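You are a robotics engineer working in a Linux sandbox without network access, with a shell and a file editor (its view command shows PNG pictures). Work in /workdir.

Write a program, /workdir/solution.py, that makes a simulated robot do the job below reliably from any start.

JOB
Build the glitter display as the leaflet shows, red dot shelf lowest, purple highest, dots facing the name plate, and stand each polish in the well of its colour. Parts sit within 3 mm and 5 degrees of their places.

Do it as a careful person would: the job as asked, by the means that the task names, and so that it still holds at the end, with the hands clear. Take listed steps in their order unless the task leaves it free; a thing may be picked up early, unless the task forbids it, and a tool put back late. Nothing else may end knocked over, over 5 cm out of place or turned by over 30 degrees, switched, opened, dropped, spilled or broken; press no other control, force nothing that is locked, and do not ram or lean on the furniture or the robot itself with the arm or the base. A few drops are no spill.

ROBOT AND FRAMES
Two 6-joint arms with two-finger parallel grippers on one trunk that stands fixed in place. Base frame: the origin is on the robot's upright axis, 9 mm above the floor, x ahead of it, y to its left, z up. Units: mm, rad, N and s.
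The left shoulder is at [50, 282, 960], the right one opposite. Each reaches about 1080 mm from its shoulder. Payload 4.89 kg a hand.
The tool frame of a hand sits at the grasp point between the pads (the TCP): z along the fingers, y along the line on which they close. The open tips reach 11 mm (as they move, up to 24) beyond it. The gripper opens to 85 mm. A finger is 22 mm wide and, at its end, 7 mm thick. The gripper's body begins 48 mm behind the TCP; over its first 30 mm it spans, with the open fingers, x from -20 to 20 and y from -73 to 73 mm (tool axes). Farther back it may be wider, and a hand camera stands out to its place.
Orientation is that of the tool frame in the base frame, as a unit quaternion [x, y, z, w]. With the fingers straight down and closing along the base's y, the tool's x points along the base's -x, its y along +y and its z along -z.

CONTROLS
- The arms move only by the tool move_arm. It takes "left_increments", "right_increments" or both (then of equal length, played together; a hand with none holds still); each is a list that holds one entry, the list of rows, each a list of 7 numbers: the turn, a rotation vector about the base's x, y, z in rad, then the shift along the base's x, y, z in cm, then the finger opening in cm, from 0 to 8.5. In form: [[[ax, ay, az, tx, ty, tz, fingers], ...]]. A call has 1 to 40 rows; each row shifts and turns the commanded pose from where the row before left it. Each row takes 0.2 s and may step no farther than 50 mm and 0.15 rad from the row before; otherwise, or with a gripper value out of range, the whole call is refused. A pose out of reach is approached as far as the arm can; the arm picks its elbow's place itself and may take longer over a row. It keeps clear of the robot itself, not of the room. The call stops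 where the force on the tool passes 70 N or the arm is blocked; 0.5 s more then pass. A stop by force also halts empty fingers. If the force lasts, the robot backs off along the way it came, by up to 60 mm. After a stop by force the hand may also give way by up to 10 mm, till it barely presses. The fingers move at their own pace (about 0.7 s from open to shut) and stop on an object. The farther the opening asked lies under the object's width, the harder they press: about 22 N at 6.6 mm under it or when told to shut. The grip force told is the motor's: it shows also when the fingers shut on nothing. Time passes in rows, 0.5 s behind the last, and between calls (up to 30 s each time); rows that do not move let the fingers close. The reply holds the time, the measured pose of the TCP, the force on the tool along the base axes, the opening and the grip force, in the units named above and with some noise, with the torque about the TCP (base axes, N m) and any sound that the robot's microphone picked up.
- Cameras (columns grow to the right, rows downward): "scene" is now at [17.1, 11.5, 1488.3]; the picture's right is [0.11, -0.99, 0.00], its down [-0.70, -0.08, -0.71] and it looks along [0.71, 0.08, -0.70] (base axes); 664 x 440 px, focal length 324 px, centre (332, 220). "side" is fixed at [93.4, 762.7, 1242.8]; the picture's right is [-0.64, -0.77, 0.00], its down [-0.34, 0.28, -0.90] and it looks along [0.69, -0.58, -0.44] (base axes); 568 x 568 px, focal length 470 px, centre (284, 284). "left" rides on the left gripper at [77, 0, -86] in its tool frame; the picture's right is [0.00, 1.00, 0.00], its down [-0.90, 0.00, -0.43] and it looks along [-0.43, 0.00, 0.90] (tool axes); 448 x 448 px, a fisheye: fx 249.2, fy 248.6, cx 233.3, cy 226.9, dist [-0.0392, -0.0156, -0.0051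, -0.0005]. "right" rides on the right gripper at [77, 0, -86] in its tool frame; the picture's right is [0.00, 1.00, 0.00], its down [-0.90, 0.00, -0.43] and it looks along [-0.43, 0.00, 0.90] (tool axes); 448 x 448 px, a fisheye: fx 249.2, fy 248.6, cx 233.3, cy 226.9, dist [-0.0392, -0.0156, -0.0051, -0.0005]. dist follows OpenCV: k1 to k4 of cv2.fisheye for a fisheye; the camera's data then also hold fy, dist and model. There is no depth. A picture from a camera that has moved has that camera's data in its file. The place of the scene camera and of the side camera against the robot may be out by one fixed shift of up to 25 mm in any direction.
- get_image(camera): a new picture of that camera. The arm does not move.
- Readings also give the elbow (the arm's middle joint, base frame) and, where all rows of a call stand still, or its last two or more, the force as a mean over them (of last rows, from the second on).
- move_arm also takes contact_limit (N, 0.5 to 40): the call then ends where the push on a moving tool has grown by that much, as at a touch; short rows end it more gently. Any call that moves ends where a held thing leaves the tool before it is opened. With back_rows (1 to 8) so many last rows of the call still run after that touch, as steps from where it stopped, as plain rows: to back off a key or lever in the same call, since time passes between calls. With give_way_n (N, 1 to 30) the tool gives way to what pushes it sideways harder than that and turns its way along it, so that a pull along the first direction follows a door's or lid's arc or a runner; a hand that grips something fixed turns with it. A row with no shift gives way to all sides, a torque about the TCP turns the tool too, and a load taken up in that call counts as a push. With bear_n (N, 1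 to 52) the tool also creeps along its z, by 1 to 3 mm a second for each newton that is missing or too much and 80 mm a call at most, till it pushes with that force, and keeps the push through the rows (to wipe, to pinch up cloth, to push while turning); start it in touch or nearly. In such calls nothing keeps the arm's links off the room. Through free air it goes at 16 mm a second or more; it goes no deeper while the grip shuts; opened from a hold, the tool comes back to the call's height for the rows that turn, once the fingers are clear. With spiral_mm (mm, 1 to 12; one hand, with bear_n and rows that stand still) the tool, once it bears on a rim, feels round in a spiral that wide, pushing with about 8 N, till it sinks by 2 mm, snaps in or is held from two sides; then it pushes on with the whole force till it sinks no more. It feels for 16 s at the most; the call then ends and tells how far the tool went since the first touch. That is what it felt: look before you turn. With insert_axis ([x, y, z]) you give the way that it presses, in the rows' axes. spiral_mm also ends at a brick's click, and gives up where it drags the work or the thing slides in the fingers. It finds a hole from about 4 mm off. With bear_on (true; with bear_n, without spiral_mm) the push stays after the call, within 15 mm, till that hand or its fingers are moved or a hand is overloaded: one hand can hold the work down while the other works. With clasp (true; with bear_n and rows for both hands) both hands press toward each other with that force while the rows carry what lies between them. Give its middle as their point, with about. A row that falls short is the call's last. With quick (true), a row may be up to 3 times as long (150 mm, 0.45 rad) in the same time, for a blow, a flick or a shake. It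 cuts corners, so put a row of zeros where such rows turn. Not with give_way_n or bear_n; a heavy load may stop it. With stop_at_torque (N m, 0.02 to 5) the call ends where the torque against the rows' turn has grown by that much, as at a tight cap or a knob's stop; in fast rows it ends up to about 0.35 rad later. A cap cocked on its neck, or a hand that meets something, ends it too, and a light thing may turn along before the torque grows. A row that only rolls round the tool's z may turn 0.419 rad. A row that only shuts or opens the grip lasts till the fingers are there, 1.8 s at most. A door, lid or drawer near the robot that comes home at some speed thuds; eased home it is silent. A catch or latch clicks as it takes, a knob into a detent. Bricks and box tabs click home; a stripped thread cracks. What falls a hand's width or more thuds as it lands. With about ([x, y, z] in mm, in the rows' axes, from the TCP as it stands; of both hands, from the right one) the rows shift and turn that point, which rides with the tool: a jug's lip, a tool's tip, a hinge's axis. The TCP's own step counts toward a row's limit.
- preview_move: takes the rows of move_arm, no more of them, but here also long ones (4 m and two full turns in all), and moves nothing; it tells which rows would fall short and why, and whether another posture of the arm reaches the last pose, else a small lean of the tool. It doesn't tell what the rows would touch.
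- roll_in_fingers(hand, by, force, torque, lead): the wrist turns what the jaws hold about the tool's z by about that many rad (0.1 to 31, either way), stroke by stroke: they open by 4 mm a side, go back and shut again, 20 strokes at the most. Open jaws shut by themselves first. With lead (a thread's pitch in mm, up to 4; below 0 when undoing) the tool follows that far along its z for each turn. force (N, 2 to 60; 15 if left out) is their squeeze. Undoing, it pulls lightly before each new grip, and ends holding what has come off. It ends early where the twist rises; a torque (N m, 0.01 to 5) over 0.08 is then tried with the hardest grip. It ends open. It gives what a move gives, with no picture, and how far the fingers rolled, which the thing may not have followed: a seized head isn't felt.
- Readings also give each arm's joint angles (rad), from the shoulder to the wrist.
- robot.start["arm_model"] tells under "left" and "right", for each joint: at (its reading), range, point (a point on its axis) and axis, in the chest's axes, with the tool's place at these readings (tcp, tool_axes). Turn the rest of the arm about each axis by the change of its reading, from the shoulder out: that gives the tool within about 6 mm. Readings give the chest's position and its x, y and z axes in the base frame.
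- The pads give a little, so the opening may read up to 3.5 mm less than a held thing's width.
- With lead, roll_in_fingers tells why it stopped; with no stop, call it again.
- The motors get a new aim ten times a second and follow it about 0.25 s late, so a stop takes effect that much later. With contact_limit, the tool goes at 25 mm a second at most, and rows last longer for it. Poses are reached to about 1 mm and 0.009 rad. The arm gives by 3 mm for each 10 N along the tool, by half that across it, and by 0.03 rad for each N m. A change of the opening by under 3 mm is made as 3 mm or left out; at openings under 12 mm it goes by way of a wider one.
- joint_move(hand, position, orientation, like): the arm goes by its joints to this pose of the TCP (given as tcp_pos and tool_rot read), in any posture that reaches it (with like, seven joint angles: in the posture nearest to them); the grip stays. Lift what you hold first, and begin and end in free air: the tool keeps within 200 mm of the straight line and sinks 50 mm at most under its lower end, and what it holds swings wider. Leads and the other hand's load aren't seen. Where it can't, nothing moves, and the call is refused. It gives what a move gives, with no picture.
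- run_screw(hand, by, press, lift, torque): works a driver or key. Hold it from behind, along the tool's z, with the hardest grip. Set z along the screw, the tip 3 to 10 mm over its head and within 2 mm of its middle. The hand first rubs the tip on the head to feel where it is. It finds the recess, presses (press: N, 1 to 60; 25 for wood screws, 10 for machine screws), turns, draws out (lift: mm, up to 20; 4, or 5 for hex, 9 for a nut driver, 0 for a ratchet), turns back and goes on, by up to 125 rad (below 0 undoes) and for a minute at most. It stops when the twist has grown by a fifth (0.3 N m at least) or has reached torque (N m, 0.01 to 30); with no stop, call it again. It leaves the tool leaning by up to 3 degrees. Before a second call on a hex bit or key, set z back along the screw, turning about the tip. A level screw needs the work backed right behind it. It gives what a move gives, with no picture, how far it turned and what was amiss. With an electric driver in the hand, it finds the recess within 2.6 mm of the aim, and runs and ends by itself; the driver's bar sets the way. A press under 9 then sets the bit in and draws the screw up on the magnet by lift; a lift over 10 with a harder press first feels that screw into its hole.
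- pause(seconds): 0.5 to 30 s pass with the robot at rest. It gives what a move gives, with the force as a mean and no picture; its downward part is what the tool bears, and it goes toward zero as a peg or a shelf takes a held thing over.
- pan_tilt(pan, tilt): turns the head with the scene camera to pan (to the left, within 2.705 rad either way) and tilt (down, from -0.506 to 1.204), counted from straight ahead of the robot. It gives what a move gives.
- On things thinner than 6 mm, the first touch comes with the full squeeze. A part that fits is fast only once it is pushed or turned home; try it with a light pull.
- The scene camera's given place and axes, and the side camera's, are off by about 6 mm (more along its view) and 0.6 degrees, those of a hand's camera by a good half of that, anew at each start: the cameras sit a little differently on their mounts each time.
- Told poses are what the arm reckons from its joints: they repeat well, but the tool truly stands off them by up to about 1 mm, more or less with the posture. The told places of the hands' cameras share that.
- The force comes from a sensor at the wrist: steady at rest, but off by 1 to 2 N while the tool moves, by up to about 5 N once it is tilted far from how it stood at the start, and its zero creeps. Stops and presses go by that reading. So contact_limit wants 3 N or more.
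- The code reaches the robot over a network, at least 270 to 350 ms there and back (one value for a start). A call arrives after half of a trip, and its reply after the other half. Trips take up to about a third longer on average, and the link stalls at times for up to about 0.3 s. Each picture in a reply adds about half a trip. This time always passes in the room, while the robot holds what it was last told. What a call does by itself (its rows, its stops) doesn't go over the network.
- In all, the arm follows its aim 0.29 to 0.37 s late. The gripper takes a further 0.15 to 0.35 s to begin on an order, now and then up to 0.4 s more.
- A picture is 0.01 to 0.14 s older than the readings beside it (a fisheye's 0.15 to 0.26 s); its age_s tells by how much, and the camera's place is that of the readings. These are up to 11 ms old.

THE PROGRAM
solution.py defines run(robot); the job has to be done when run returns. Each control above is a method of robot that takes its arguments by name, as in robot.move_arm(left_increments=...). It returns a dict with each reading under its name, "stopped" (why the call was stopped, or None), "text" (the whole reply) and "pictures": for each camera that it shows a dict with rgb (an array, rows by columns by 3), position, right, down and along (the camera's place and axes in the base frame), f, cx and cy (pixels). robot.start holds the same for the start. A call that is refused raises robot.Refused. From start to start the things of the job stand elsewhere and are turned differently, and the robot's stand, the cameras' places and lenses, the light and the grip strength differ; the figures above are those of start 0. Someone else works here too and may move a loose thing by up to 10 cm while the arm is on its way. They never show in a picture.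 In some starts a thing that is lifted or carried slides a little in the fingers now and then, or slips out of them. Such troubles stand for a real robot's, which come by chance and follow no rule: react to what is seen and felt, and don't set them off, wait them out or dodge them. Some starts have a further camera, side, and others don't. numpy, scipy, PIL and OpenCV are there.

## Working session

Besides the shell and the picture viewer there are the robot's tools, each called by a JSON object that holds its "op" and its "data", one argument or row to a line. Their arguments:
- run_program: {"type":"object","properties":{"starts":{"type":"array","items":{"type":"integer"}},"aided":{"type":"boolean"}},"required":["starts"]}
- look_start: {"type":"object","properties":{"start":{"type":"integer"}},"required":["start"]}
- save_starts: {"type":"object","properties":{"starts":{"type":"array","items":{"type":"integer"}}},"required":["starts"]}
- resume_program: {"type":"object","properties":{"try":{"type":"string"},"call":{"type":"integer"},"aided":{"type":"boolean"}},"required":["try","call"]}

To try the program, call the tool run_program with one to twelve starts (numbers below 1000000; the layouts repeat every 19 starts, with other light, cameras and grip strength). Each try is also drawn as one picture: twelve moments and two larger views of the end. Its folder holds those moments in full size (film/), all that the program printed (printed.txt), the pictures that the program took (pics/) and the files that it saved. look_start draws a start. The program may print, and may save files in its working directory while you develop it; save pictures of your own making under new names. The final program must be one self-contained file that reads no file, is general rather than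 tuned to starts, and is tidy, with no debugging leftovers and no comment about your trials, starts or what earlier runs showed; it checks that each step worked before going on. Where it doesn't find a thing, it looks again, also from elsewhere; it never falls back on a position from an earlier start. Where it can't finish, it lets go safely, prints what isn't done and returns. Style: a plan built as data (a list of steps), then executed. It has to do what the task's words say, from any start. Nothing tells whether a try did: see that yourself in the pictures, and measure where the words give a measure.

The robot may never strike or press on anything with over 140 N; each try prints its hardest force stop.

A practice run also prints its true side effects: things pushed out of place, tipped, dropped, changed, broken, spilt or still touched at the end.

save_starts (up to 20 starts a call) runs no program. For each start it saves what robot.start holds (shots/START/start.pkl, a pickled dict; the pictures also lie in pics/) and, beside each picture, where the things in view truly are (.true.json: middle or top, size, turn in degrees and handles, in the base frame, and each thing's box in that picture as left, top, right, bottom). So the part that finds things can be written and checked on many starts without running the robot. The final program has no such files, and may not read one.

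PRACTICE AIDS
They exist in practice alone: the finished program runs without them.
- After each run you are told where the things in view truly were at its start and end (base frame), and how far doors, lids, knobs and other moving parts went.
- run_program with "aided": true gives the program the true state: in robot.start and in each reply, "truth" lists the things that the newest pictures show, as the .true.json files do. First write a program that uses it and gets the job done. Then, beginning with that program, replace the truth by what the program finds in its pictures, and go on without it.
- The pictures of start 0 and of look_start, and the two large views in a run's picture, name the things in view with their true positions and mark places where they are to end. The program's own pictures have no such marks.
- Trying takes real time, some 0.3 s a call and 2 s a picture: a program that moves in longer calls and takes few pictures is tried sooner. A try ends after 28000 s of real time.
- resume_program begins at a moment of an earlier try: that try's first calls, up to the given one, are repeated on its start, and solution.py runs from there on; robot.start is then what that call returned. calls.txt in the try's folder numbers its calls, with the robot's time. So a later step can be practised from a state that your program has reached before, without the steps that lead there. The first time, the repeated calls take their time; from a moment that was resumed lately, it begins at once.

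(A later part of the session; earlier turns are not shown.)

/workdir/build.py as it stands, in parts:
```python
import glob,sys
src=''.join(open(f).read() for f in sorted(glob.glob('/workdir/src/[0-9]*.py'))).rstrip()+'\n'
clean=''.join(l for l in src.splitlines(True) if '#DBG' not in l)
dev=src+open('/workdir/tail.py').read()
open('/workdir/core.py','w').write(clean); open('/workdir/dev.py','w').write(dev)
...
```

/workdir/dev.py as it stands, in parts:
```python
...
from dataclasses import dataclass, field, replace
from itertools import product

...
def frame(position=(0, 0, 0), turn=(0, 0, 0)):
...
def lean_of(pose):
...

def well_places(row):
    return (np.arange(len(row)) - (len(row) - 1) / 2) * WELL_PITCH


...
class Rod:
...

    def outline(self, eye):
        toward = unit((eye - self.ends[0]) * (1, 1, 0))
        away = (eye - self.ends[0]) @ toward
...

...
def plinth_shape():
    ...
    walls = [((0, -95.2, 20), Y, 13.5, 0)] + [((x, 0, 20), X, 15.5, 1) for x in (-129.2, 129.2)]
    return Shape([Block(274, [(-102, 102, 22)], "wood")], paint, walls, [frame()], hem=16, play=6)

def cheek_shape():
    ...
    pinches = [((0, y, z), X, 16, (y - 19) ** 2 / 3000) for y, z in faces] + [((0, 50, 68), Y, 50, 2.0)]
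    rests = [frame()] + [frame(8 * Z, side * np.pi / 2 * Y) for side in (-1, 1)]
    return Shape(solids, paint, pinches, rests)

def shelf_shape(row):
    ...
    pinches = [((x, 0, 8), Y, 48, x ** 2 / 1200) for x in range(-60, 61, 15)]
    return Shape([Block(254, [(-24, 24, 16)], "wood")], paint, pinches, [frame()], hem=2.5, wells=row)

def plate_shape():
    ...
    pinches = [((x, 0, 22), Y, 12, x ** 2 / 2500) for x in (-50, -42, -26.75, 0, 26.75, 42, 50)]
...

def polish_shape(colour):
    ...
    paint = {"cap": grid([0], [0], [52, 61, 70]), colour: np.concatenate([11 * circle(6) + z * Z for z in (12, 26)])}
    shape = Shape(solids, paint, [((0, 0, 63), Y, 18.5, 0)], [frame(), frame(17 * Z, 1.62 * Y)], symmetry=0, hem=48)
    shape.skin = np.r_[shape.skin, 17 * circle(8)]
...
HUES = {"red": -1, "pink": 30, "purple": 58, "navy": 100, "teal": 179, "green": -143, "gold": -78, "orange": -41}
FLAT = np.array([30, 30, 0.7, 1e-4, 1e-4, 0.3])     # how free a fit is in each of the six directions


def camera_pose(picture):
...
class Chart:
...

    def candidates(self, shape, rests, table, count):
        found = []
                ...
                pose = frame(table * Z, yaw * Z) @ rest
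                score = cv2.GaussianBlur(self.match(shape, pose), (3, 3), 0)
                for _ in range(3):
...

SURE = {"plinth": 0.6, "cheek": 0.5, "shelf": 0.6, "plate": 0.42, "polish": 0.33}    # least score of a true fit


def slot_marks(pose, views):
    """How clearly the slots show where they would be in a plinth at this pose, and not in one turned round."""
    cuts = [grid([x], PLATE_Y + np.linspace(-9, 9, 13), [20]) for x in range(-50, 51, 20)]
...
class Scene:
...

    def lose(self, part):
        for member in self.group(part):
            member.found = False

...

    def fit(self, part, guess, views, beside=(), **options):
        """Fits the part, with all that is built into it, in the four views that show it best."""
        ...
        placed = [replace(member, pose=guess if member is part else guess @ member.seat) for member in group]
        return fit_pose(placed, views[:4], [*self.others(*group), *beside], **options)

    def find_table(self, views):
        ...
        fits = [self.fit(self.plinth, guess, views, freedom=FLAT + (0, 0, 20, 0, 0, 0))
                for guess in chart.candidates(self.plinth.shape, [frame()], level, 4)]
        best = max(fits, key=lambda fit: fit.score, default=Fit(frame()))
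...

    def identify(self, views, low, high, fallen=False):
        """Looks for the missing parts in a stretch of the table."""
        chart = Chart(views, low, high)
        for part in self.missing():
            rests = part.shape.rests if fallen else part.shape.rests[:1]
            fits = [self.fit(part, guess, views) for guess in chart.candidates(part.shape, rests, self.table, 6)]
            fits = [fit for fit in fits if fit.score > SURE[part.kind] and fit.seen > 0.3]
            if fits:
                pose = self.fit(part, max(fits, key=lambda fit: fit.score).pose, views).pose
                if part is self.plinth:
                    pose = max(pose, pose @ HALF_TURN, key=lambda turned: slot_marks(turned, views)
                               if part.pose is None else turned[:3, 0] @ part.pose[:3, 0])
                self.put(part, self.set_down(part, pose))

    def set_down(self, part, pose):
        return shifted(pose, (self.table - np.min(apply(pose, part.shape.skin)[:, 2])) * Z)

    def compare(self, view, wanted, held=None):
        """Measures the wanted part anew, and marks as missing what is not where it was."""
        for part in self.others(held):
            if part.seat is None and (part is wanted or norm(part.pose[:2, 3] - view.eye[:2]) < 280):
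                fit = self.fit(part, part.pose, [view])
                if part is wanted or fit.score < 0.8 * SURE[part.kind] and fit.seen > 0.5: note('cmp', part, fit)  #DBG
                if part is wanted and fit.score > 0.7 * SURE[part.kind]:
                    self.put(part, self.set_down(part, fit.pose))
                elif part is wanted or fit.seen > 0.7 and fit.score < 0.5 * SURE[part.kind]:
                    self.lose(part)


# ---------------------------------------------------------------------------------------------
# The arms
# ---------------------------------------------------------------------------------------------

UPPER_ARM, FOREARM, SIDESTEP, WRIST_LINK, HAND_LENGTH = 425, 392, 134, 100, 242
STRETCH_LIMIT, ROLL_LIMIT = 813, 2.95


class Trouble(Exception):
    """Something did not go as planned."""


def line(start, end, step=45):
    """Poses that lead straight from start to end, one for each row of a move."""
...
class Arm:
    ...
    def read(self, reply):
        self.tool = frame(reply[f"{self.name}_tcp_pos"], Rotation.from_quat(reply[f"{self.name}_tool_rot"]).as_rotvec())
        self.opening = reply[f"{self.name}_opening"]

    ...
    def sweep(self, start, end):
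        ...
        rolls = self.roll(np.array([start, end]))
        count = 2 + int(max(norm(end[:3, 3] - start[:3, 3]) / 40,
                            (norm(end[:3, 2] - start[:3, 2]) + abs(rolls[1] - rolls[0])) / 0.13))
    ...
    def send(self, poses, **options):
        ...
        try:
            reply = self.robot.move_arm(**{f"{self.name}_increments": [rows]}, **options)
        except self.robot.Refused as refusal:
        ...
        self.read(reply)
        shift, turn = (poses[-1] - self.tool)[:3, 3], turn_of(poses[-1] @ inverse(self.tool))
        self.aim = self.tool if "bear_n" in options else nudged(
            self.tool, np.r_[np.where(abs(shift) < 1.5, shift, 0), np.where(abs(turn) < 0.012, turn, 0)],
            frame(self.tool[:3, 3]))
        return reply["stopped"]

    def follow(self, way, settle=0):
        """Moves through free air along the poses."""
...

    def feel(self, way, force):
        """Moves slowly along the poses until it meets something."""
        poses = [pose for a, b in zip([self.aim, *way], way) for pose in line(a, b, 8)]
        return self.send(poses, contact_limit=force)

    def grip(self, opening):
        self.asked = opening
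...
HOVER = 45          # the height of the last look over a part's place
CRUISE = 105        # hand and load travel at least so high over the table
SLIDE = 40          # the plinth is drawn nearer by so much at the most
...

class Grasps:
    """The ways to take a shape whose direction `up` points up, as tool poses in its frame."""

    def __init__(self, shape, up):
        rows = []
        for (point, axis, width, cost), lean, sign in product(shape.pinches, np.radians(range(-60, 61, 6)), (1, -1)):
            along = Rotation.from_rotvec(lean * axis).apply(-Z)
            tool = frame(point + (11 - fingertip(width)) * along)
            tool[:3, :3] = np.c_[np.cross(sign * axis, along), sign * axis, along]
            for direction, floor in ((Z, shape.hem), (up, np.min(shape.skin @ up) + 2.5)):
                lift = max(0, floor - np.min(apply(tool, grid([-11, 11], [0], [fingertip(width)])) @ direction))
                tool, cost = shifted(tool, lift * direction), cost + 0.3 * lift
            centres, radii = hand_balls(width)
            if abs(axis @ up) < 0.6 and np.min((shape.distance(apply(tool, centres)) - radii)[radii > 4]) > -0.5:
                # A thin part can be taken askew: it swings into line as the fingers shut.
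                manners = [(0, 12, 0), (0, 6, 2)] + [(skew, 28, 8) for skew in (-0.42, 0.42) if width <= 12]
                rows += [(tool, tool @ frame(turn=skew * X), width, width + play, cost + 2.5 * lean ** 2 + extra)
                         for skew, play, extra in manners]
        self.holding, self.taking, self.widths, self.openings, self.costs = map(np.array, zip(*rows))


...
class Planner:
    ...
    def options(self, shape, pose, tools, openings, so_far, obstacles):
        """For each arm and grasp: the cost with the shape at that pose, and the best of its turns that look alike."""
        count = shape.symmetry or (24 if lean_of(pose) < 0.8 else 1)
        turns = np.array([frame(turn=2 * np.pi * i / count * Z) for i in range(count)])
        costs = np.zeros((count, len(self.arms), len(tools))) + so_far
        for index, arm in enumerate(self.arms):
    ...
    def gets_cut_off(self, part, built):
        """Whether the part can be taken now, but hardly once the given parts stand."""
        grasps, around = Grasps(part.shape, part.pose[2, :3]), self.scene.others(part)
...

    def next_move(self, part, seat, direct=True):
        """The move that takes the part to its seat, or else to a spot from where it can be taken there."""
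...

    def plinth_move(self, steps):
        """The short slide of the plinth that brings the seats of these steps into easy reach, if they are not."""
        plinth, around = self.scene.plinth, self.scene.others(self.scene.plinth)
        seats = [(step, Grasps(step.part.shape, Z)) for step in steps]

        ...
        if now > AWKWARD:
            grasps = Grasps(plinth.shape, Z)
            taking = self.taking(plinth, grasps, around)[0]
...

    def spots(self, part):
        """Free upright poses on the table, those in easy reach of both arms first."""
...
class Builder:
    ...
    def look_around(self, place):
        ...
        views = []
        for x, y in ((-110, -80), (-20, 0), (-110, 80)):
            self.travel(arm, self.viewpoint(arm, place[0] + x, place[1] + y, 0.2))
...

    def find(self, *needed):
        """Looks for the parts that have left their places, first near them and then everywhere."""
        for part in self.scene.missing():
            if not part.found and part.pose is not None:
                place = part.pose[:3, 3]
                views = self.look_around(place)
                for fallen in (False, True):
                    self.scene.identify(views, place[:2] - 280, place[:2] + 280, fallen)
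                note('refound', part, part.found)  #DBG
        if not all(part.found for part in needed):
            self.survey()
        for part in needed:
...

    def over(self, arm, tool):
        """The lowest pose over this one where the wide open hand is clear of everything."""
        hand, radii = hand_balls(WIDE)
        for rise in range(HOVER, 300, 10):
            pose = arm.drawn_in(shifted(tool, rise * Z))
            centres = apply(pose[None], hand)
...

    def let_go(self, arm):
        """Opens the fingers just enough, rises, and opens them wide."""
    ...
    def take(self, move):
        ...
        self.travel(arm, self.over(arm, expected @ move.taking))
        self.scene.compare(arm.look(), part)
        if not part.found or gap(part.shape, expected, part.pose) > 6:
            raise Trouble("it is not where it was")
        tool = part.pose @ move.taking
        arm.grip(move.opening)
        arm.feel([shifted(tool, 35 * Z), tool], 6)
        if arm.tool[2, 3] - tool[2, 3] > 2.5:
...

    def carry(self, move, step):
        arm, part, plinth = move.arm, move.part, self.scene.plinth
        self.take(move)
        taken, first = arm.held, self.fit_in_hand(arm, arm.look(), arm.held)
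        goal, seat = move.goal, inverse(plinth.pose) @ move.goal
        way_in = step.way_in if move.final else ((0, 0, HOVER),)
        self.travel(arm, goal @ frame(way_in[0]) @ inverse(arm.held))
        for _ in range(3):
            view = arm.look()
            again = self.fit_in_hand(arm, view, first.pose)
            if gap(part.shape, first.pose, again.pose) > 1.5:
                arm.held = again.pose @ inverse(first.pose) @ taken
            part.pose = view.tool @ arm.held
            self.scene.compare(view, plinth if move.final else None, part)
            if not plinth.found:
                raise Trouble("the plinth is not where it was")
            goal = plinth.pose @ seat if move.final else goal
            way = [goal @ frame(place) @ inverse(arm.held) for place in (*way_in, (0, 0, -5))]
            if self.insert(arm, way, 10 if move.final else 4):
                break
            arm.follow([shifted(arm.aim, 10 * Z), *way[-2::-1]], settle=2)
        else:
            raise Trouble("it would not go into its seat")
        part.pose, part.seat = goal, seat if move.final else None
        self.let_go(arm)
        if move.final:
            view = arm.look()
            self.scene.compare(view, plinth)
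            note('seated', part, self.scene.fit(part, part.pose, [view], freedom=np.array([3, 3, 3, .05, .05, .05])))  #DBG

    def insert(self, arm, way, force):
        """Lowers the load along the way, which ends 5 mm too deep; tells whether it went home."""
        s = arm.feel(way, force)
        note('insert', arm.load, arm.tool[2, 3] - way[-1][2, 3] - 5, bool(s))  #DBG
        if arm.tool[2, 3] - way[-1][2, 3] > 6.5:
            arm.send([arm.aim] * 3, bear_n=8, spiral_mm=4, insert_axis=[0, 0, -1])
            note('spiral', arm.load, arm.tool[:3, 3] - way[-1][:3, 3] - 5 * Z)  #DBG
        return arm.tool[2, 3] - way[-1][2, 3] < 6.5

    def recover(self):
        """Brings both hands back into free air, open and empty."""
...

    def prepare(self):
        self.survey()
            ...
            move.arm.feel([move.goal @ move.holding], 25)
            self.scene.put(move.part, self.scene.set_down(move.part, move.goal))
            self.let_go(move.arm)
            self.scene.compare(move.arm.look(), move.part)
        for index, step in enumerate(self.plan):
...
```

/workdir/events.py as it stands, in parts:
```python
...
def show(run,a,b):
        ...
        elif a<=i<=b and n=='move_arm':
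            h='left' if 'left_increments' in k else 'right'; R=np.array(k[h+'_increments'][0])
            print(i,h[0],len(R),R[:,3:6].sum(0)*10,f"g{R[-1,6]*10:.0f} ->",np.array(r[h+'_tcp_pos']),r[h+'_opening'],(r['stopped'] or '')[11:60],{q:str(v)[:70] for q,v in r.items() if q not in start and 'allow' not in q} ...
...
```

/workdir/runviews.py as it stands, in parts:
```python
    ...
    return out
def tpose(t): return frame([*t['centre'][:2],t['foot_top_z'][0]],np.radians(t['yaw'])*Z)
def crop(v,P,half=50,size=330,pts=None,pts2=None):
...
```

View /workdir/pics/a.png

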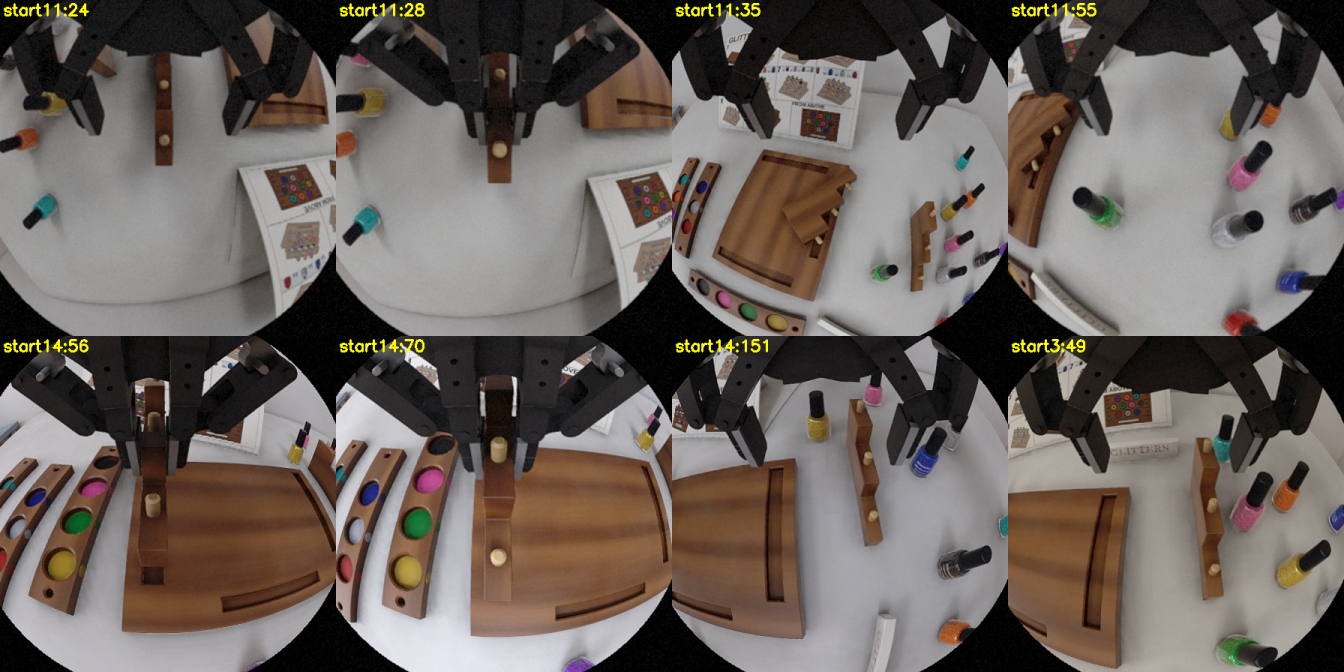

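```bash
cd /workdir && grep -E "MOVE" runs/007_start3/printed.txt | head -11 | cut -c1-110; python3 pick.py 4 0.6 007_start3:68,91,110,112,116,119,127,134
```

```text
22 MOVE plinth left lean 0 roll 1.5>1.4 at [0.0 -95.2 27.0] cost 4.9 final False goal [858.3 114.5 744.9]
33 MOVE left cheek left lean 18 roll -0.3>0.0 at [0.0 -12.0 36.0] cost 1.3 final True goal [884.5 226.2 758.9]
46 MOVE right cheek right lean 12 roll 0.4>0.4 at [0.0 10.0 36.0] cost 0.3 final True goal [863.4 1.2 758.9]
55 MOVE right cheek right lean 6 roll 0.3>0.4 at [0.0 -12.0 36.0] cost 0.5 final True goal [863.4 1.2 758.9]
68 MOVE red dot shelf left lean 0 roll 0.1>1.4 at [0.0 0.0 13.5] cost 1.9 final True goal [823.7 118.0 780.9]
82 MOVE gold dot shelf left lean 0 roll 0.1>1.5 at [0.0 0.0 13.5] cost 2.0 final True goal [874.3 114.3 808.9]
95 MOVE purple dot shelf left lean 30 roll 0.3>-1.6 at [60.0 0.0 17.5] cost 10.4 final True goal [924.9 109.8 
108 MOVE teal polish right lean 30 roll 0.1>-0.1 at [0.0 0.0 63.0] cost 0.8 final True goal [920.7 55.3 843.4]
131 MOVE teal polish right lean 54 roll 2.2>-0.0 at [-4.1 0.0 63.2] cost 4.2 final True goal [918.8 55.5 843.4
207 MOVE orange polish right lean 36 roll 0.1>-0.0 at [0.0 0.0 63.4] cost 1.6 final True goal [923.6 109.0 843
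226 MOVE purple polish left lean 12 roll 0.0>-0.1 at [0.0 0.0 63.0] cost 0.2 final True goal [928.4 162.1 843.
```

View /workdir/pics/a.png

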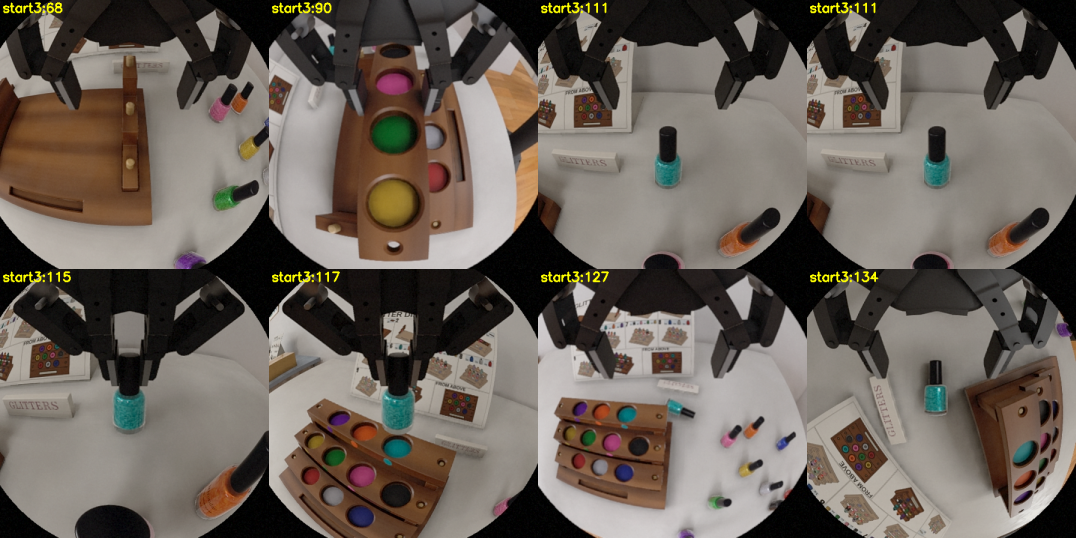

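```bash
cd /workdir && python3 - <<'E'
from ed import *
# ---- shapes
f='src/2_shapes.py'
sub(f,'''    rests = [frame()] + [frame(8 * Z, side * np.pi / 2 * Y) for side in (-1, 1)]
    return Shape(solids, paint, pinches, rests)''','''    return Shape(solids, paint, pinches, [UPRIGHT, *ON_END])''')
sub(f,'[frame()], hem=2.5','[UPRIGHT], hem=2.5')
sub(f,'walls, [frame()]','walls, [UPRIGHT]')
sub(f,'''    return Shape([Block(120, [(-6, 6, 30)], "white")], paint, pinches, [frame()], symmetry=2, hem=16, play=4)''','''    pinches += [((x, 0, 15), Z, 30, 0) for x in (-30, 0, 30)]
    rests = [UPRIGHT, *ON_END, frame(turn=np.pi / 2 * X)]
    return Shape([Block(120, [(-6, 6, 30)], "white")], paint, pinches, rests, symmetry=2, hem=16, play=4)''')
sub(f,'[frame(), frame(17 * Z, 1.62 * Y)]','[UPRIGHT, frame(turn=1.62 * Y)]')
sub(f,'''

def well_places''','''UPRIGHT, ON_END = frame(), [frame(turn=side * np.pi / 2 * Y) for side in (-1, 1)]


def well_places''')
sub(f,'''    def outline(self, eye):
        """Points of the outline seen''','''    def level(self, pose):
        """The height of its lowest point."""
        return apply(pose, self.skin)[:, 2].min()

    def set_down(self, pose, level):
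        return shifted(pose, (level - self.level(pose)) * Z)

    def nearest_rest(self, pose):
        return max(self.rests, key=lambda rest: rest[2, :3] @ pose[2, :3])

    def turns(self):
        """The turns about z after which it looks the same."""
        count = self.symmetry or 24
        return np.array([frame(turn=2 * np.pi * i / count * Z) for i in range(count)])

    def outline(self, eye):
        """Points of the outline seen''')
# ---- vision
f='src/4_vision.py'
between(f,'    def candidates(self','                score = cv2.GaussianBlur','''    def candidates(self, shape, rests, levels, count):
        found = []
        for rest, level in product(rests, levels):
            alike = (shape.symmetry or 90) if rest is UPRIGHT else 1
            for yaw in np.radians(range(0, 360 // alike, 4 if shape.symmetry else 12)):
                pose = shape.set_down(frame(turn=yaw * Z) @ rest, level)
''')
sub(f,'''# how free a fit is in each of the six directions
''','''# how free a fit is in each of the six directions
FREE = np.array([30, 30, 30, 0.3, 0.3, 0.3])
''')
# ---- scene
f='src/5_scene.py'
sub(f,'[frame()], level, 4)','[UPRIGHT], [level], 4)')
sub(f,'"plinth": 0.6','"plinth": 0.5')
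between(f,'    def identify(self',None,'''    def identify(self, views, low, high, fallen=False):
        """Looks for the missing parts in a stretch of the table: standing on it, or else lying anyhow."""
        chart = Chart(views, low, high)
        for part in self.missing():
            shape, anyhow = part.shape, fallen and part is not self.plinth
            if anyhow:
                guesses = [guess for levels in ([0], range(8, 33, 8), range(40, 113, 8))
                           for guess in chart.candidates(shape, shape.rests, self.table + np.array(levels), 10)]
            else:
                guesses = chart.candidates(shape, [UPRIGHT], [self.table], 6)
            if part is self.plinth:
                guesses = [self.right_way_round(guess, views) for guess in guesses]
            fits = [self.fit(part, guess, views, freedom=FREE if anyhow else FLAT) for guess in guesses]
            fits = [self.refit(part, fit.pose, views) for fit in sorted(fits, key=lambda fit: -fit.score)[:6]]
            fits = [fit for fit in fits if fit.seen > 0.3 and self.has_room(part, fit.pose)]
            best = max(fits, key=lambda fit: fit.score, default=Fit(None))
            if fits and (anyhow or best.score < 1.2 * SURE[part.kind]): note('ident', part, best, shifted(frame(), best.pose[:3, 3] * (1, 1, 0) + self.table * Z))  #DBG
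            if best.score > SURE[part.kind]:
                self.put(part, self.right_way_round(best.pose, views) if part is self.plinth else best.pose)

    def refit(self, part, pose, views):
        """A finer fit, in which a part that is close to resting on the table does so exactly."""
        shape = part.shape
        pose = max(pose @ shape.turns(), key=lambda turned: round(shape.nearest_rest(turned)[2, :3] @ turned[2, :3], 6))
        rest = shape.nearest_rest(pose)
        if lean_of(pose @ rest.T) > 0.1 or shape.level(pose) > self.table + 4:
            return self.fit(part, pose, views, freedom=FREE)
        pose = shape.set_down(nudged(pose, np.r_[0, 0, 0, np.cross((pose @ rest.T)[:3, 2], Z)], frame(pose[:3, 3])), self.table)
        fit = self.fit(part, pose, views)
        return replace(fit, pose=shape.set_down(fit.pose, self.table))

    def has_room(self, part, pose):
        core = apply(pose, np.array([pinch[0] for pinch in part.shape.pinches], float))
        return all(other.distance(core).min() > -2 for other in self.others(*self.group(part)))

    def right_way_round(self, pose, views):
        last = self.plinth.pose
        return max(pose, pose @ HALF_TURN,
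                   key=lambda turned: slot_marks(turned, views) if last is None else turned[:3, 0] @ last[:3, 0])

    def stands(self, part):
        return lean_of(part.pose) < 0.02 and abs(part.pose[2, 3] - self.table) < 1

    def measure(self, part, view):
        """Measures a part's place anew; it is missing if the view does not show it there."""
        fit = self.fit(part, part.pose, [view])
        note('cmp', part, fit)  #DBG
        if fit.score < 0.6 * SURE[part.kind]:
            self.lose(part)
            raise Trouble(f"the {part.name} is not where it was")
        self.put(part, part.shape.set_down(fit.pose, part.shape.level(part.pose)))

    def review(self, views, parts):
        """Marks those of the parts as missing that the views should show, but do not."""
        for part in parts:
            near = [view for view in views if norm(part.pose[:2, 3] - view.eye[:2]) < 280]
            if near and part.found:
                fit = self.fit(part, part.pose, near)
                if fit.seen > 0.7 and (fit.score < 0.5 * SURE[part.kind] or gap(part.shape, part.pose, fit.pose) > 7):
                    note('LOST', part, fit)  #DBG
                    self.lose(part)


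''')
sub(f,'''    def lose(self, part):
''','''    def lose(self, part):
        part.seat = None
''')
sub(f,'views, beside=(), **options','views, **options')
sub(f,'[*self.others(*group), *beside]','self.others(*group)')
sub(f,'''def slot_marks''','''class Trouble(Exception):
    """Something did not go as planned."""


def slot_marks''')
sub(f,'in a plinth at this pose, and not in one turned round.','in a plinth at this pose.')
# ---- arm
f='src/6_arm.py'
between(f,'class Trouble','def line','')
sub(f,'start[:3, 3]) / 40,','start[:3, 3]) / 30,')
between(f,'        shift, turn = (poses[-1] - self.tool)','    def follow','''        self.aim = self.tool if reply["stopped"] or "bear_n" in options else poses[-1]
        if self.load and ("left the tool" in (reply["stopped"] or "") or self.opening < 6):
            raise Trouble("it slipped out of the fingers")
        return reply["stopped"]

''')
sub(f,'''> 5:
            raise''','''> 5:
            self.aim = self.tool
            raise''')
between(f,'    def feel(','    def grip','''    def feel(self, way, force):
        """Moves slowly along the poses, and very slowly to the last, until it meets something."""
        poses = [pose for a, b in zip([self.aim, *way], way) for pose in line(a, b, 3 if b is way[-1] else 10)]
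        return any(self.send(poses[first:first + 40], contact_limit=force) for first in range(0, len(poses), 40))

''')
# ---- planner
f='src/7_planner.py'
between(f,'class Grasps','                # A thin part','''class Grasps:
    """The ways to hold a shape, as tool poses in its frame, while it is turned from one pose into another."""

    def __init__(self, shape, start=UPRIGHT, end=UPRIGHT):
        ups, rows = np.array([start[2, :3], end[2, :3]]), []
        floors = [(up, shape.hem if up[2] > 0.9 else np.min(shape.skin @ up) + 2.5) for up in ups]
        for (point, axis, width, cost), angle, sign in product(shape.pinches, np.radians(range(0, 360, 6)), (1, -1)):
            along = Rotation.from_rotvec(angle * axis).apply(np.roll(axis, 1))
            leans = np.arccos(np.clip(-ups @ along, -1, 1))
            if leans.max() > 1.06:
                continue
            tool = frame(point + (11 - fingertip(width)) * along)
            tool[:3, :3] = np.c_[np.cross(sign * axis, along), sign * axis, along]
            for up, floor in floors:
                lift = max(0, floor - np.min(apply(tool, grid([-11, 11], [0], [fingertip(width)])) @ up))
                tool, cost = shifted(tool, lift * up), cost + 0.3 * lift
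            centres, radii = hand_balls(width)
            if np.max(abs(ups @ axis)) < 0.7 and np.min((shape.distance(apply(tool, centres)) - radii)[radii > 4]) > -0.5:
''')
sub(f,'cost + 2.5 * lean ** 2 + extra)','cost + 1.25 * leans @ leans + extra)')
sub(f,'''        self.holding, self.taking, self.widths, self.openings, self.costs = map(np.array, zip(*rows))
''','''        self.count = len(rows)
        self.holding, self.taking, self.widths, self.openings, self.costs = (
            np.array([row[i] for row in rows]) for i in range(5))
''')
between(f,'        count = shape.symmetry or (24','        costs = np.zeros((count','''        turns = shape.turns() if lean_of(pose) < 0.1 else UPRIGHT[None]
        count = len(turns)
''')
sub(f,'Grasps(part.shape, part.pose[2, :3]), self.scene.others(part)','Grasps(part.shape, part.pose), self.scene.others(part)')
between(f,'    def next_move','    def plinth_move','''    def moves(self, part, rest, goals, final=False):
        """The best move to each of the goals that the part can be taken to; in all it lies in the same way."""
        grasps = Grasps(part.shape, part.pose, rest)
        if grasps.count:
            taking, turns = self.taking(part, grasps, self.scene.others(part))
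            for goal in goals if np.isfinite(taking.min()) else []:
                costs, end_turns = self.leaving(part, grasps, goal, taking)
                arm, i = best = np.unravel_index(costs.argmin(), costs.shape)
                if np.isfinite(costs[best]):
                    yield Move(self.arms[arm], part, turns[best] @ grasps.taking[i], turns[best] @ grasps.holding[i],
                               grasps.widths[i], grasps.openings[i], goal @ end_turns[best] @ inverse(turns[best]),
                               final, costs[best])

    def stopovers(self, part, rest, seat):
        """Moves that leave the part on the table in the given rest, with the cost of going on from there."""
        ends = [UPRIGHT, *(ON_END if len(part.shape.rests) > 3 else [])]
        onward = [grasps for grasps in (Grasps(part.shape, rest, end) for end in ends) if grasps.count][0]
        if rest is UPRIGHT:
            later = self.leaving(part, onward, seat, onward.costs)[0]
        else:
            later = onward.costs + (25 if Grasps(part.shape, rest).count else 50)
        for move in islice(self.moves(part, rest, self.spots(part, rest)[:200]), 30):
            again = self.options(part.shape, move.goal, onward.taking, onward.openings, later, self.scene.others(part))[0]
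            yield replace(move, cost=move.cost + 4 + again.min())

    def next_move(self, part, seat, direct=True):
        """The move that takes the part to its seat, or else to a spot from where it is easier to take it there."""
        moves = list(self.moves(part, UPRIGHT, [seat], True)) if direct and self.scene.stands(part) else []
        for rest in part.shape.rests:
            if min((move.cost for move in moves), default=np.inf) > (5 if rest is UPRIGHT else 30):
                moves += self.stopovers(part, rest, seat)
        moves = [move for move in moves if np.isfinite(move.cost)]
        if not moves:
            raise Trouble("no way was found to take it to its seat")
        return min(moves, key=lambda move: move.cost)

''')
sub(f,'Grasps(step.part.shape, Z)','Grasps(step.part.shape)'); sub(f,'Grasps(plinth.shape, Z)','Grasps(plinth.shape)')
between(f,'    def spots(self',None,'''    def spots(self, part, rest):
        """Free poses on the table, those in easy reach of both arms first."""
        yaws = np.arange(12 // (part.shape.symmetry or 12) if rest is UPRIGHT else 12) * np.pi / 6
        places = grid(range(560, 1000, 40), range(-480, 481, 40), [self.scene.table])
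        poses = np.array([frame(place, yaw * Z) for place in places for yaw in yaws]) @ part.shape.set_down(rest, 0)
        poses = poses[self.scene.on_table(apply(poses, part.shape.skin)).all(1)]
        room = clearance(apply(poses, part.shape.skin), 0, self.scene.others(part), 60).min(0)
        far = np.max([norm(poses[:, :3, 3] - arm.root) for arm in self.arms], 0)
        return [poses[i] for i in np.argsort(far - 2 * room) if room[i] > 20]

    def free_rise(self, arm, poses, opening):
        """How far each of the poses has to be raised for the arm and its load to be clear of everything."""
        hand, radii = hand_balls(opening)
        if arm.load:
            skin = apply(arm.held, arm.load.shape.skin)
            hand, radii = np.r_[hand, skin], np.r_[radii, np.full(len(skin), 4)]
        rises = np.zeros(len(poses))
        for rise in range(0, 300, 10):
            raised = arm.drawn_in(shifted(poses, rise * Z))
            centres, obstacles = apply(raised, hand), self.scene.others(arm.load)
            rises[(np.min(centres[..., 2] - radii, 1) < self.scene.table + (12 if arm.load else CRUISE))
                  | (clearance(centres, radii, obstacles).min(0) < 15)
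                  | (clearance(arm.link_balls(raised), LINK_RADIUS, obstacles).min(0) < 20)] = rise + 10
        return rises

    def route(self, arm, goal):
        """Poses that lead up, across and down to the goal. A load is carried no higher than it has to be."""
        if not self.scene.others():
            return list(arm.sweep(arm.aim, goal))
        across = arm.sweep(arm.aim, goal)
        if arm.load:
            across[:, 2, 3] = across[:, 2, 3].min()
        heights = across[:, 2, 3] + self.free_rise(arm, across, arm.opening if arm.load else WIDE)
        apart = abs(np.arange(len(across)) - np.arange(len(across))[:, None])
        heights[[0, -1]] = np.maximum(heights[[0, -1]], (arm.aim[2, 3], goal[2, 3]))
        across[:, 2, 3] = np.max(heights - 25 * np.maximum(apart - 1, 0), 1)
        across = arm.drawn_in(across)
        return [across[0], *across, across[-1], goal]


''')
sub(f,'CRUISE = 105        # hand and load travel at least so high over the table','CRUISE = 100        # an empty hand travels at least so high over the table')
sub('src/1_geometry.py','import product','import islice, product')
# ---- job
f='src/9_job.py'
between(f,'    def find(self','        if not all(part.found','''    def find(self, *needed):
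        """Looks for the parts that have left their places, first near them and then everywhere."""
        for part in self.scene.missing():
            if not part.found and part.pose is not None:
                place = part.pose[:3, 3]
                views = self.look_around(place)
                self.scene.review(views, self.scene.others())
                for fallen in (False, True):
                    self.scene.identify(views, place[:2] - 280, place[:2] + 280, fallen)
                note('refound', part, part.found)  #DBG
''')
sub(f,'((-110, -80), (-20, 0), (-110, 80))','((-130, -90), (0, -50), (0, 50), (-130, 90))')
between(f,'    def over(self','    def let_go','''    def over(self, arm, tool):
        """The lowest pose over this one where the wide open hand is clear of everything."""
        return arm.drawn_in(shifted(tool, max(HOVER, *self.planner.free_rise(arm, tool[None], WIDE)) * Z))

''')
between(f,'        self.scene.compare(arm.look(), part)','        tool = part.pose @','''        view = arm.look()
        self.scene.measure(part, view)
        around = [other for other in self.scene.others(part) if other.seat is None]
        self.scene.review([view], around)
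        if gap(part.shape, expected, part.pose) > 6 or not all(other.found for other in around):
            raise Trouble("something has been moved")
''')
sub(f,'arm.feel([shifted(tool, 35 * Z), tool], 6)','arm.feel([shifted(tool, 35 * Z), shifted(tool, 3 * Z), tool], 6)')
between(f,'    def carry(self','    def prepare','''    def carry(self, move, step):
        arm, part, plinth = move.arm, move.part, self.scene.plinth
        self.take(move)
        taken, first = arm.held, self.fit_in_hand(arm, arm.look(), arm.held)
        goal, seat = move.goal, inverse(plinth.pose) @ move.goal

        def way_in():
            offsets = np.array(step.way_in) @ plinth.pose[:3, :3].T if move.final else [(0, 0, 20), (0, 0, 6)]
            return [shifted(goal @ inverse(arm.held), offset) for offset in (*offsets, 0)]

        self.travel(arm, way_in()[0])
        for _ in range(3):
            view = arm.look()
            again = self.fit_in_hand(arm, view, first.pose if part.shape.symmetry else taken)
            if gap(part.shape, first.pose, again.pose) > 2.5 and part.shape.symmetry:
                arm.held = again.pose @ inverse(first.pose) @ taken
            part.pose = view.tool @ arm.held
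            if not move.final:
                arm.feel([*way_in()[:-1], shifted(way_in()[-1], -5 * Z)], 4)
                break
            self.scene.measure(plinth, view)
            goal = plinth.pose @ seat
            if self.insert(arm, way_in()):
                break
            arm.follow([shifted(arm.aim, 10 * Z), *way_in()[-2::-1]], settle=2)
        else:
            raise Trouble("it would not go into its seat")
        part.pose, part.seat = goal, seat if move.final else None
        self.let_go(arm)
        if move.final:
            view = arm.look()
            self.scene.measure(plinth, view)
            note('seated', part, self.scene.fit(part, part.pose, [view]))  #DBG
            self.scene.review([view], [part])

    def insert(self, arm, way):
        """Lowers the load along the way, feeling round for its seat if need be; tells whether it went home."""
        *way, home = way
        for aside in np.r_[[(0, 0, 0)], 1.8 * circle(6)]:
            s = arm.feel([*way, shifted(home, aside - 4 * Z)], 7)
            short = arm.tool[2, 3] - home[2, 3]
            note('insert', arm.load, short, aside[:2], bool(s))  #DBG
            if short < (2 if arm.load.shape.symmetry else 5):
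                return True
            arm.follow([shifted(arm.aim, (max(15 - short, 3)) * Z)])
            way = []
        return False

    def recover(self):
        """Brings both hands back into free air, open and empty."""
        for arm in self.arms:
            if arm.load:
                part = arm.load
                part.pose = arm.tool @ arm.held
                arm.grip(0) if arm.opening > 6 else None
                self.scene.lose(part)
            if arm.asked < WIDE:
                self.let_go(arm)

    def bring(self, step, direct=True):
        """Takes a part to its seat, or only to a handy spot."""
        part, plinth = step.part, self.scene.plinth
        for _ in range(TRIES):
            try:
                self.recover()
                self.find(part, plinth)
                for seat in step.seat @ part.shape.turns():
                    if part.seat is None and gap(part.shape, part.pose, plinth.pose @ seat) < 3.5:
                        part.seat = seat
                if part.seat is not None:
                    return
                move = self.planner.next_move(part, plinth.pose @ step.seat, direct)
                note('MOVE', part, move)  #DBG
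                self.carry(move, step)
                if not direct:
                    return
            except Trouble as trouble:
                print(f"{part.name}: {trouble}")
                if 'not to be seen' in str(trouble) or 'no way' in str(trouble) or 'would not' in str(trouble): raise SystemError from None  #DBG

''')
sub(f,'''            s = arm.feel([*way, shifted(home, aside - 4 * Z)], 7)''','''            s = arm.feel([*way[:-1], shifted(way[-1], aside), shifted(home, aside - 4 * Z)], 7)''')
sub(f,'''            arm.follow([shifted(arm.aim, (max(15 - short, 3)) * Z)])
            way = []''','''            arm.follow([shifted(arm.aim, max(13 - short, 3) * Z)])
            way = [shifted(home, (arm.aim - home)[2, 3] * Z)]''')
sub(f,'self.scene.put(move.part, self.scene.set_down(move.part, move.goal))','self.scene.put(move.part, move.goal)')
sub(f,'self.scene.compare(move.arm.look(), move.part)','self.scene.measure(move.part, move.arm.look())')
E
python3 build.py dev; cat > fakesim.py <<'E'
"""Blind smoke test of the motion code: perfect robot, vision stubbed."""
import sys,pickle,time,dev
from dev import *
from truthlib import truth
class Fake:
    class Refused(Exception): pass
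    def __init__(s,n):
        s.start=pickle.load(open(f'shots/{n}/start.pkl','rb')); s.p={h:frame(s.start[h+'_tcp_pos'],np.pi*Y) for h in('left','right')}; s.rows=0; s.w=0
    def move_arm(s,**k):
        h='left' if 'left_increments' in k else 'right'; R=np.array(k[h+'_increments'][0]); assert len(R)<=40 and norm(R[:,:3]).max()<.15 and norm(R[:,3:6]).max()<5
        for r in R: s.p[h]=nudged(s.p[h],np.r_[10*r[3:6],r[:3]],frame(s.p[h][:3,3])); a=B.arms[h=='right']; assert a.stretch(s.p[h])<815.5 and abs(a.roll(s.p[h]))<3.04,(a.stretch(s.p[h]),a.roll(s.p[h]))
        s.rows+=len(R)
        return {h+'_tcp_pos':s.p[h][:3,3],h+'_tool_rot':Rotation.from_matrix(s.p[h][:3,:3]).as_quat(),h+'_opening':R[-1,6]*10 or s.w,'stopped':None}
n=int(sys.argv[1]); rob=Fake(n); plan=make_plan(); B=Builder(rob,plan); sc=B.scene; T=truth(n); sc.table=T[0]['foot_top_z'][0]
for p in sc.parts:
    tt=[t for t in T if {'polish':p.name.split()[0]+' glitter','cheek':'cheek'}.get(p.kind,p.name) in t['name']]
    t=tt[0] if tt else dict(centre=[800,560],yaw=0); tt and T.remove(t); sc.put(p,frame([*t['centre'][:2],sc.table],np.radians(t['yaw'])*Z))
    if p.name in sys.argv[2:]: p.pose=p.shape.set_down(p.pose@p.shape.rests[-1],sc.table)
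B.survey=lambda:0; Arm.look=lambda s:s; sc.measure=sc.review=lambda *a:0; B.fit_in_hand=lambda a,v,h:Fit(h); sc.fit=lambda *a,**k:0
def nt(tag,part,*a):
    if tag=='MOVE':
        rob.w=a[0].width
        if part.name in sys.argv[2:]: note(tag,part,*a)
dev.note=nt; t0=time.time(); B.prepare()
for st in plan: B.bring(st)
print('rows',rob.rows,'cpu',time.time()-t0)
E
python3 fakesim.py 7 "right cheek" "teal polish" "name plate"; python3 - <<'E'
import dev,time
from dev import *
from survey_views import survey_views
from truthlib import truth
for s in (13,):
    V=survey_views(s); sc=Scene([p.part for p in make_plan()]); t0=time.time(); DEV['truth']=truth(s); sc.find_table(V); sc.identify(V,(480,-800),(1250,900)); print(time.time()-t0,[true_miss(p,p.pose) for p in sc.parts[:4]],sc.missing())
E
```

```text
25.755834341049194 [' T[-1.2 0.4 1.3] y0.4', ' T[-1.3 0.2 0.9] y-0.5', ' T[-0.8 0.1 0.9] y0.3', ' T[-1.3 -0.2 1.3] y-0.4'] []Traceback (most recent call last):
  File "/workdir/fakesim.py", line 24, in <module>
    dev.note=nt; t0=time.time(); B.prepare()
                                 ~~~~~~~~~^^
  File "/workdir/dev.py", line 1313, in prepare
    if step.part.found and self.planner.gets_cut_off(step.part, built):
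                           ~~~~~~~~~~~~~~~~~~~~~~~~~^^^^^^^^^^^^^^^^^^
  File "/workdir/dev.py", line 977, in gets_cut_off
    return self.taking(part, grasps, around + built)[0].min() > self.taking(part, grasps, around)[0].min() + 6
           ~~~~~~~~~~~^^^^^^^^^^^^^^^^^^^^^^^^^^^^^^
  File "/workdir/dev.py", line 968, in taking
    return self.options(part.shape, part.pose, grasps.taking, grasps.openings, grasps.costs, obstacles)
           ~~~~~~~~~~~~^^^^^^^^^^^^^^^^^^^^^^^^^^^^^^^^^^^^^^^^^^^^^^^^^^^^^^^^^^^^^^^^^^^^^^^^^^^^^^^^
  File "/workdir/dev.py", line 962, in options
    poses = (pose @ turns[:, None] @ tools[usable]).reshape(-1, 4, 4)
             ~~~~~~~~~~~~~~~~~~~~~~^~~~~~~~~~~~~~~
ValueError: matmul: Input operand 1 has a mismatch in its core dimension 0, with gufunc signature (n?,k),(k,m?)->(n?,m?) (size 0 is different from 4)
```

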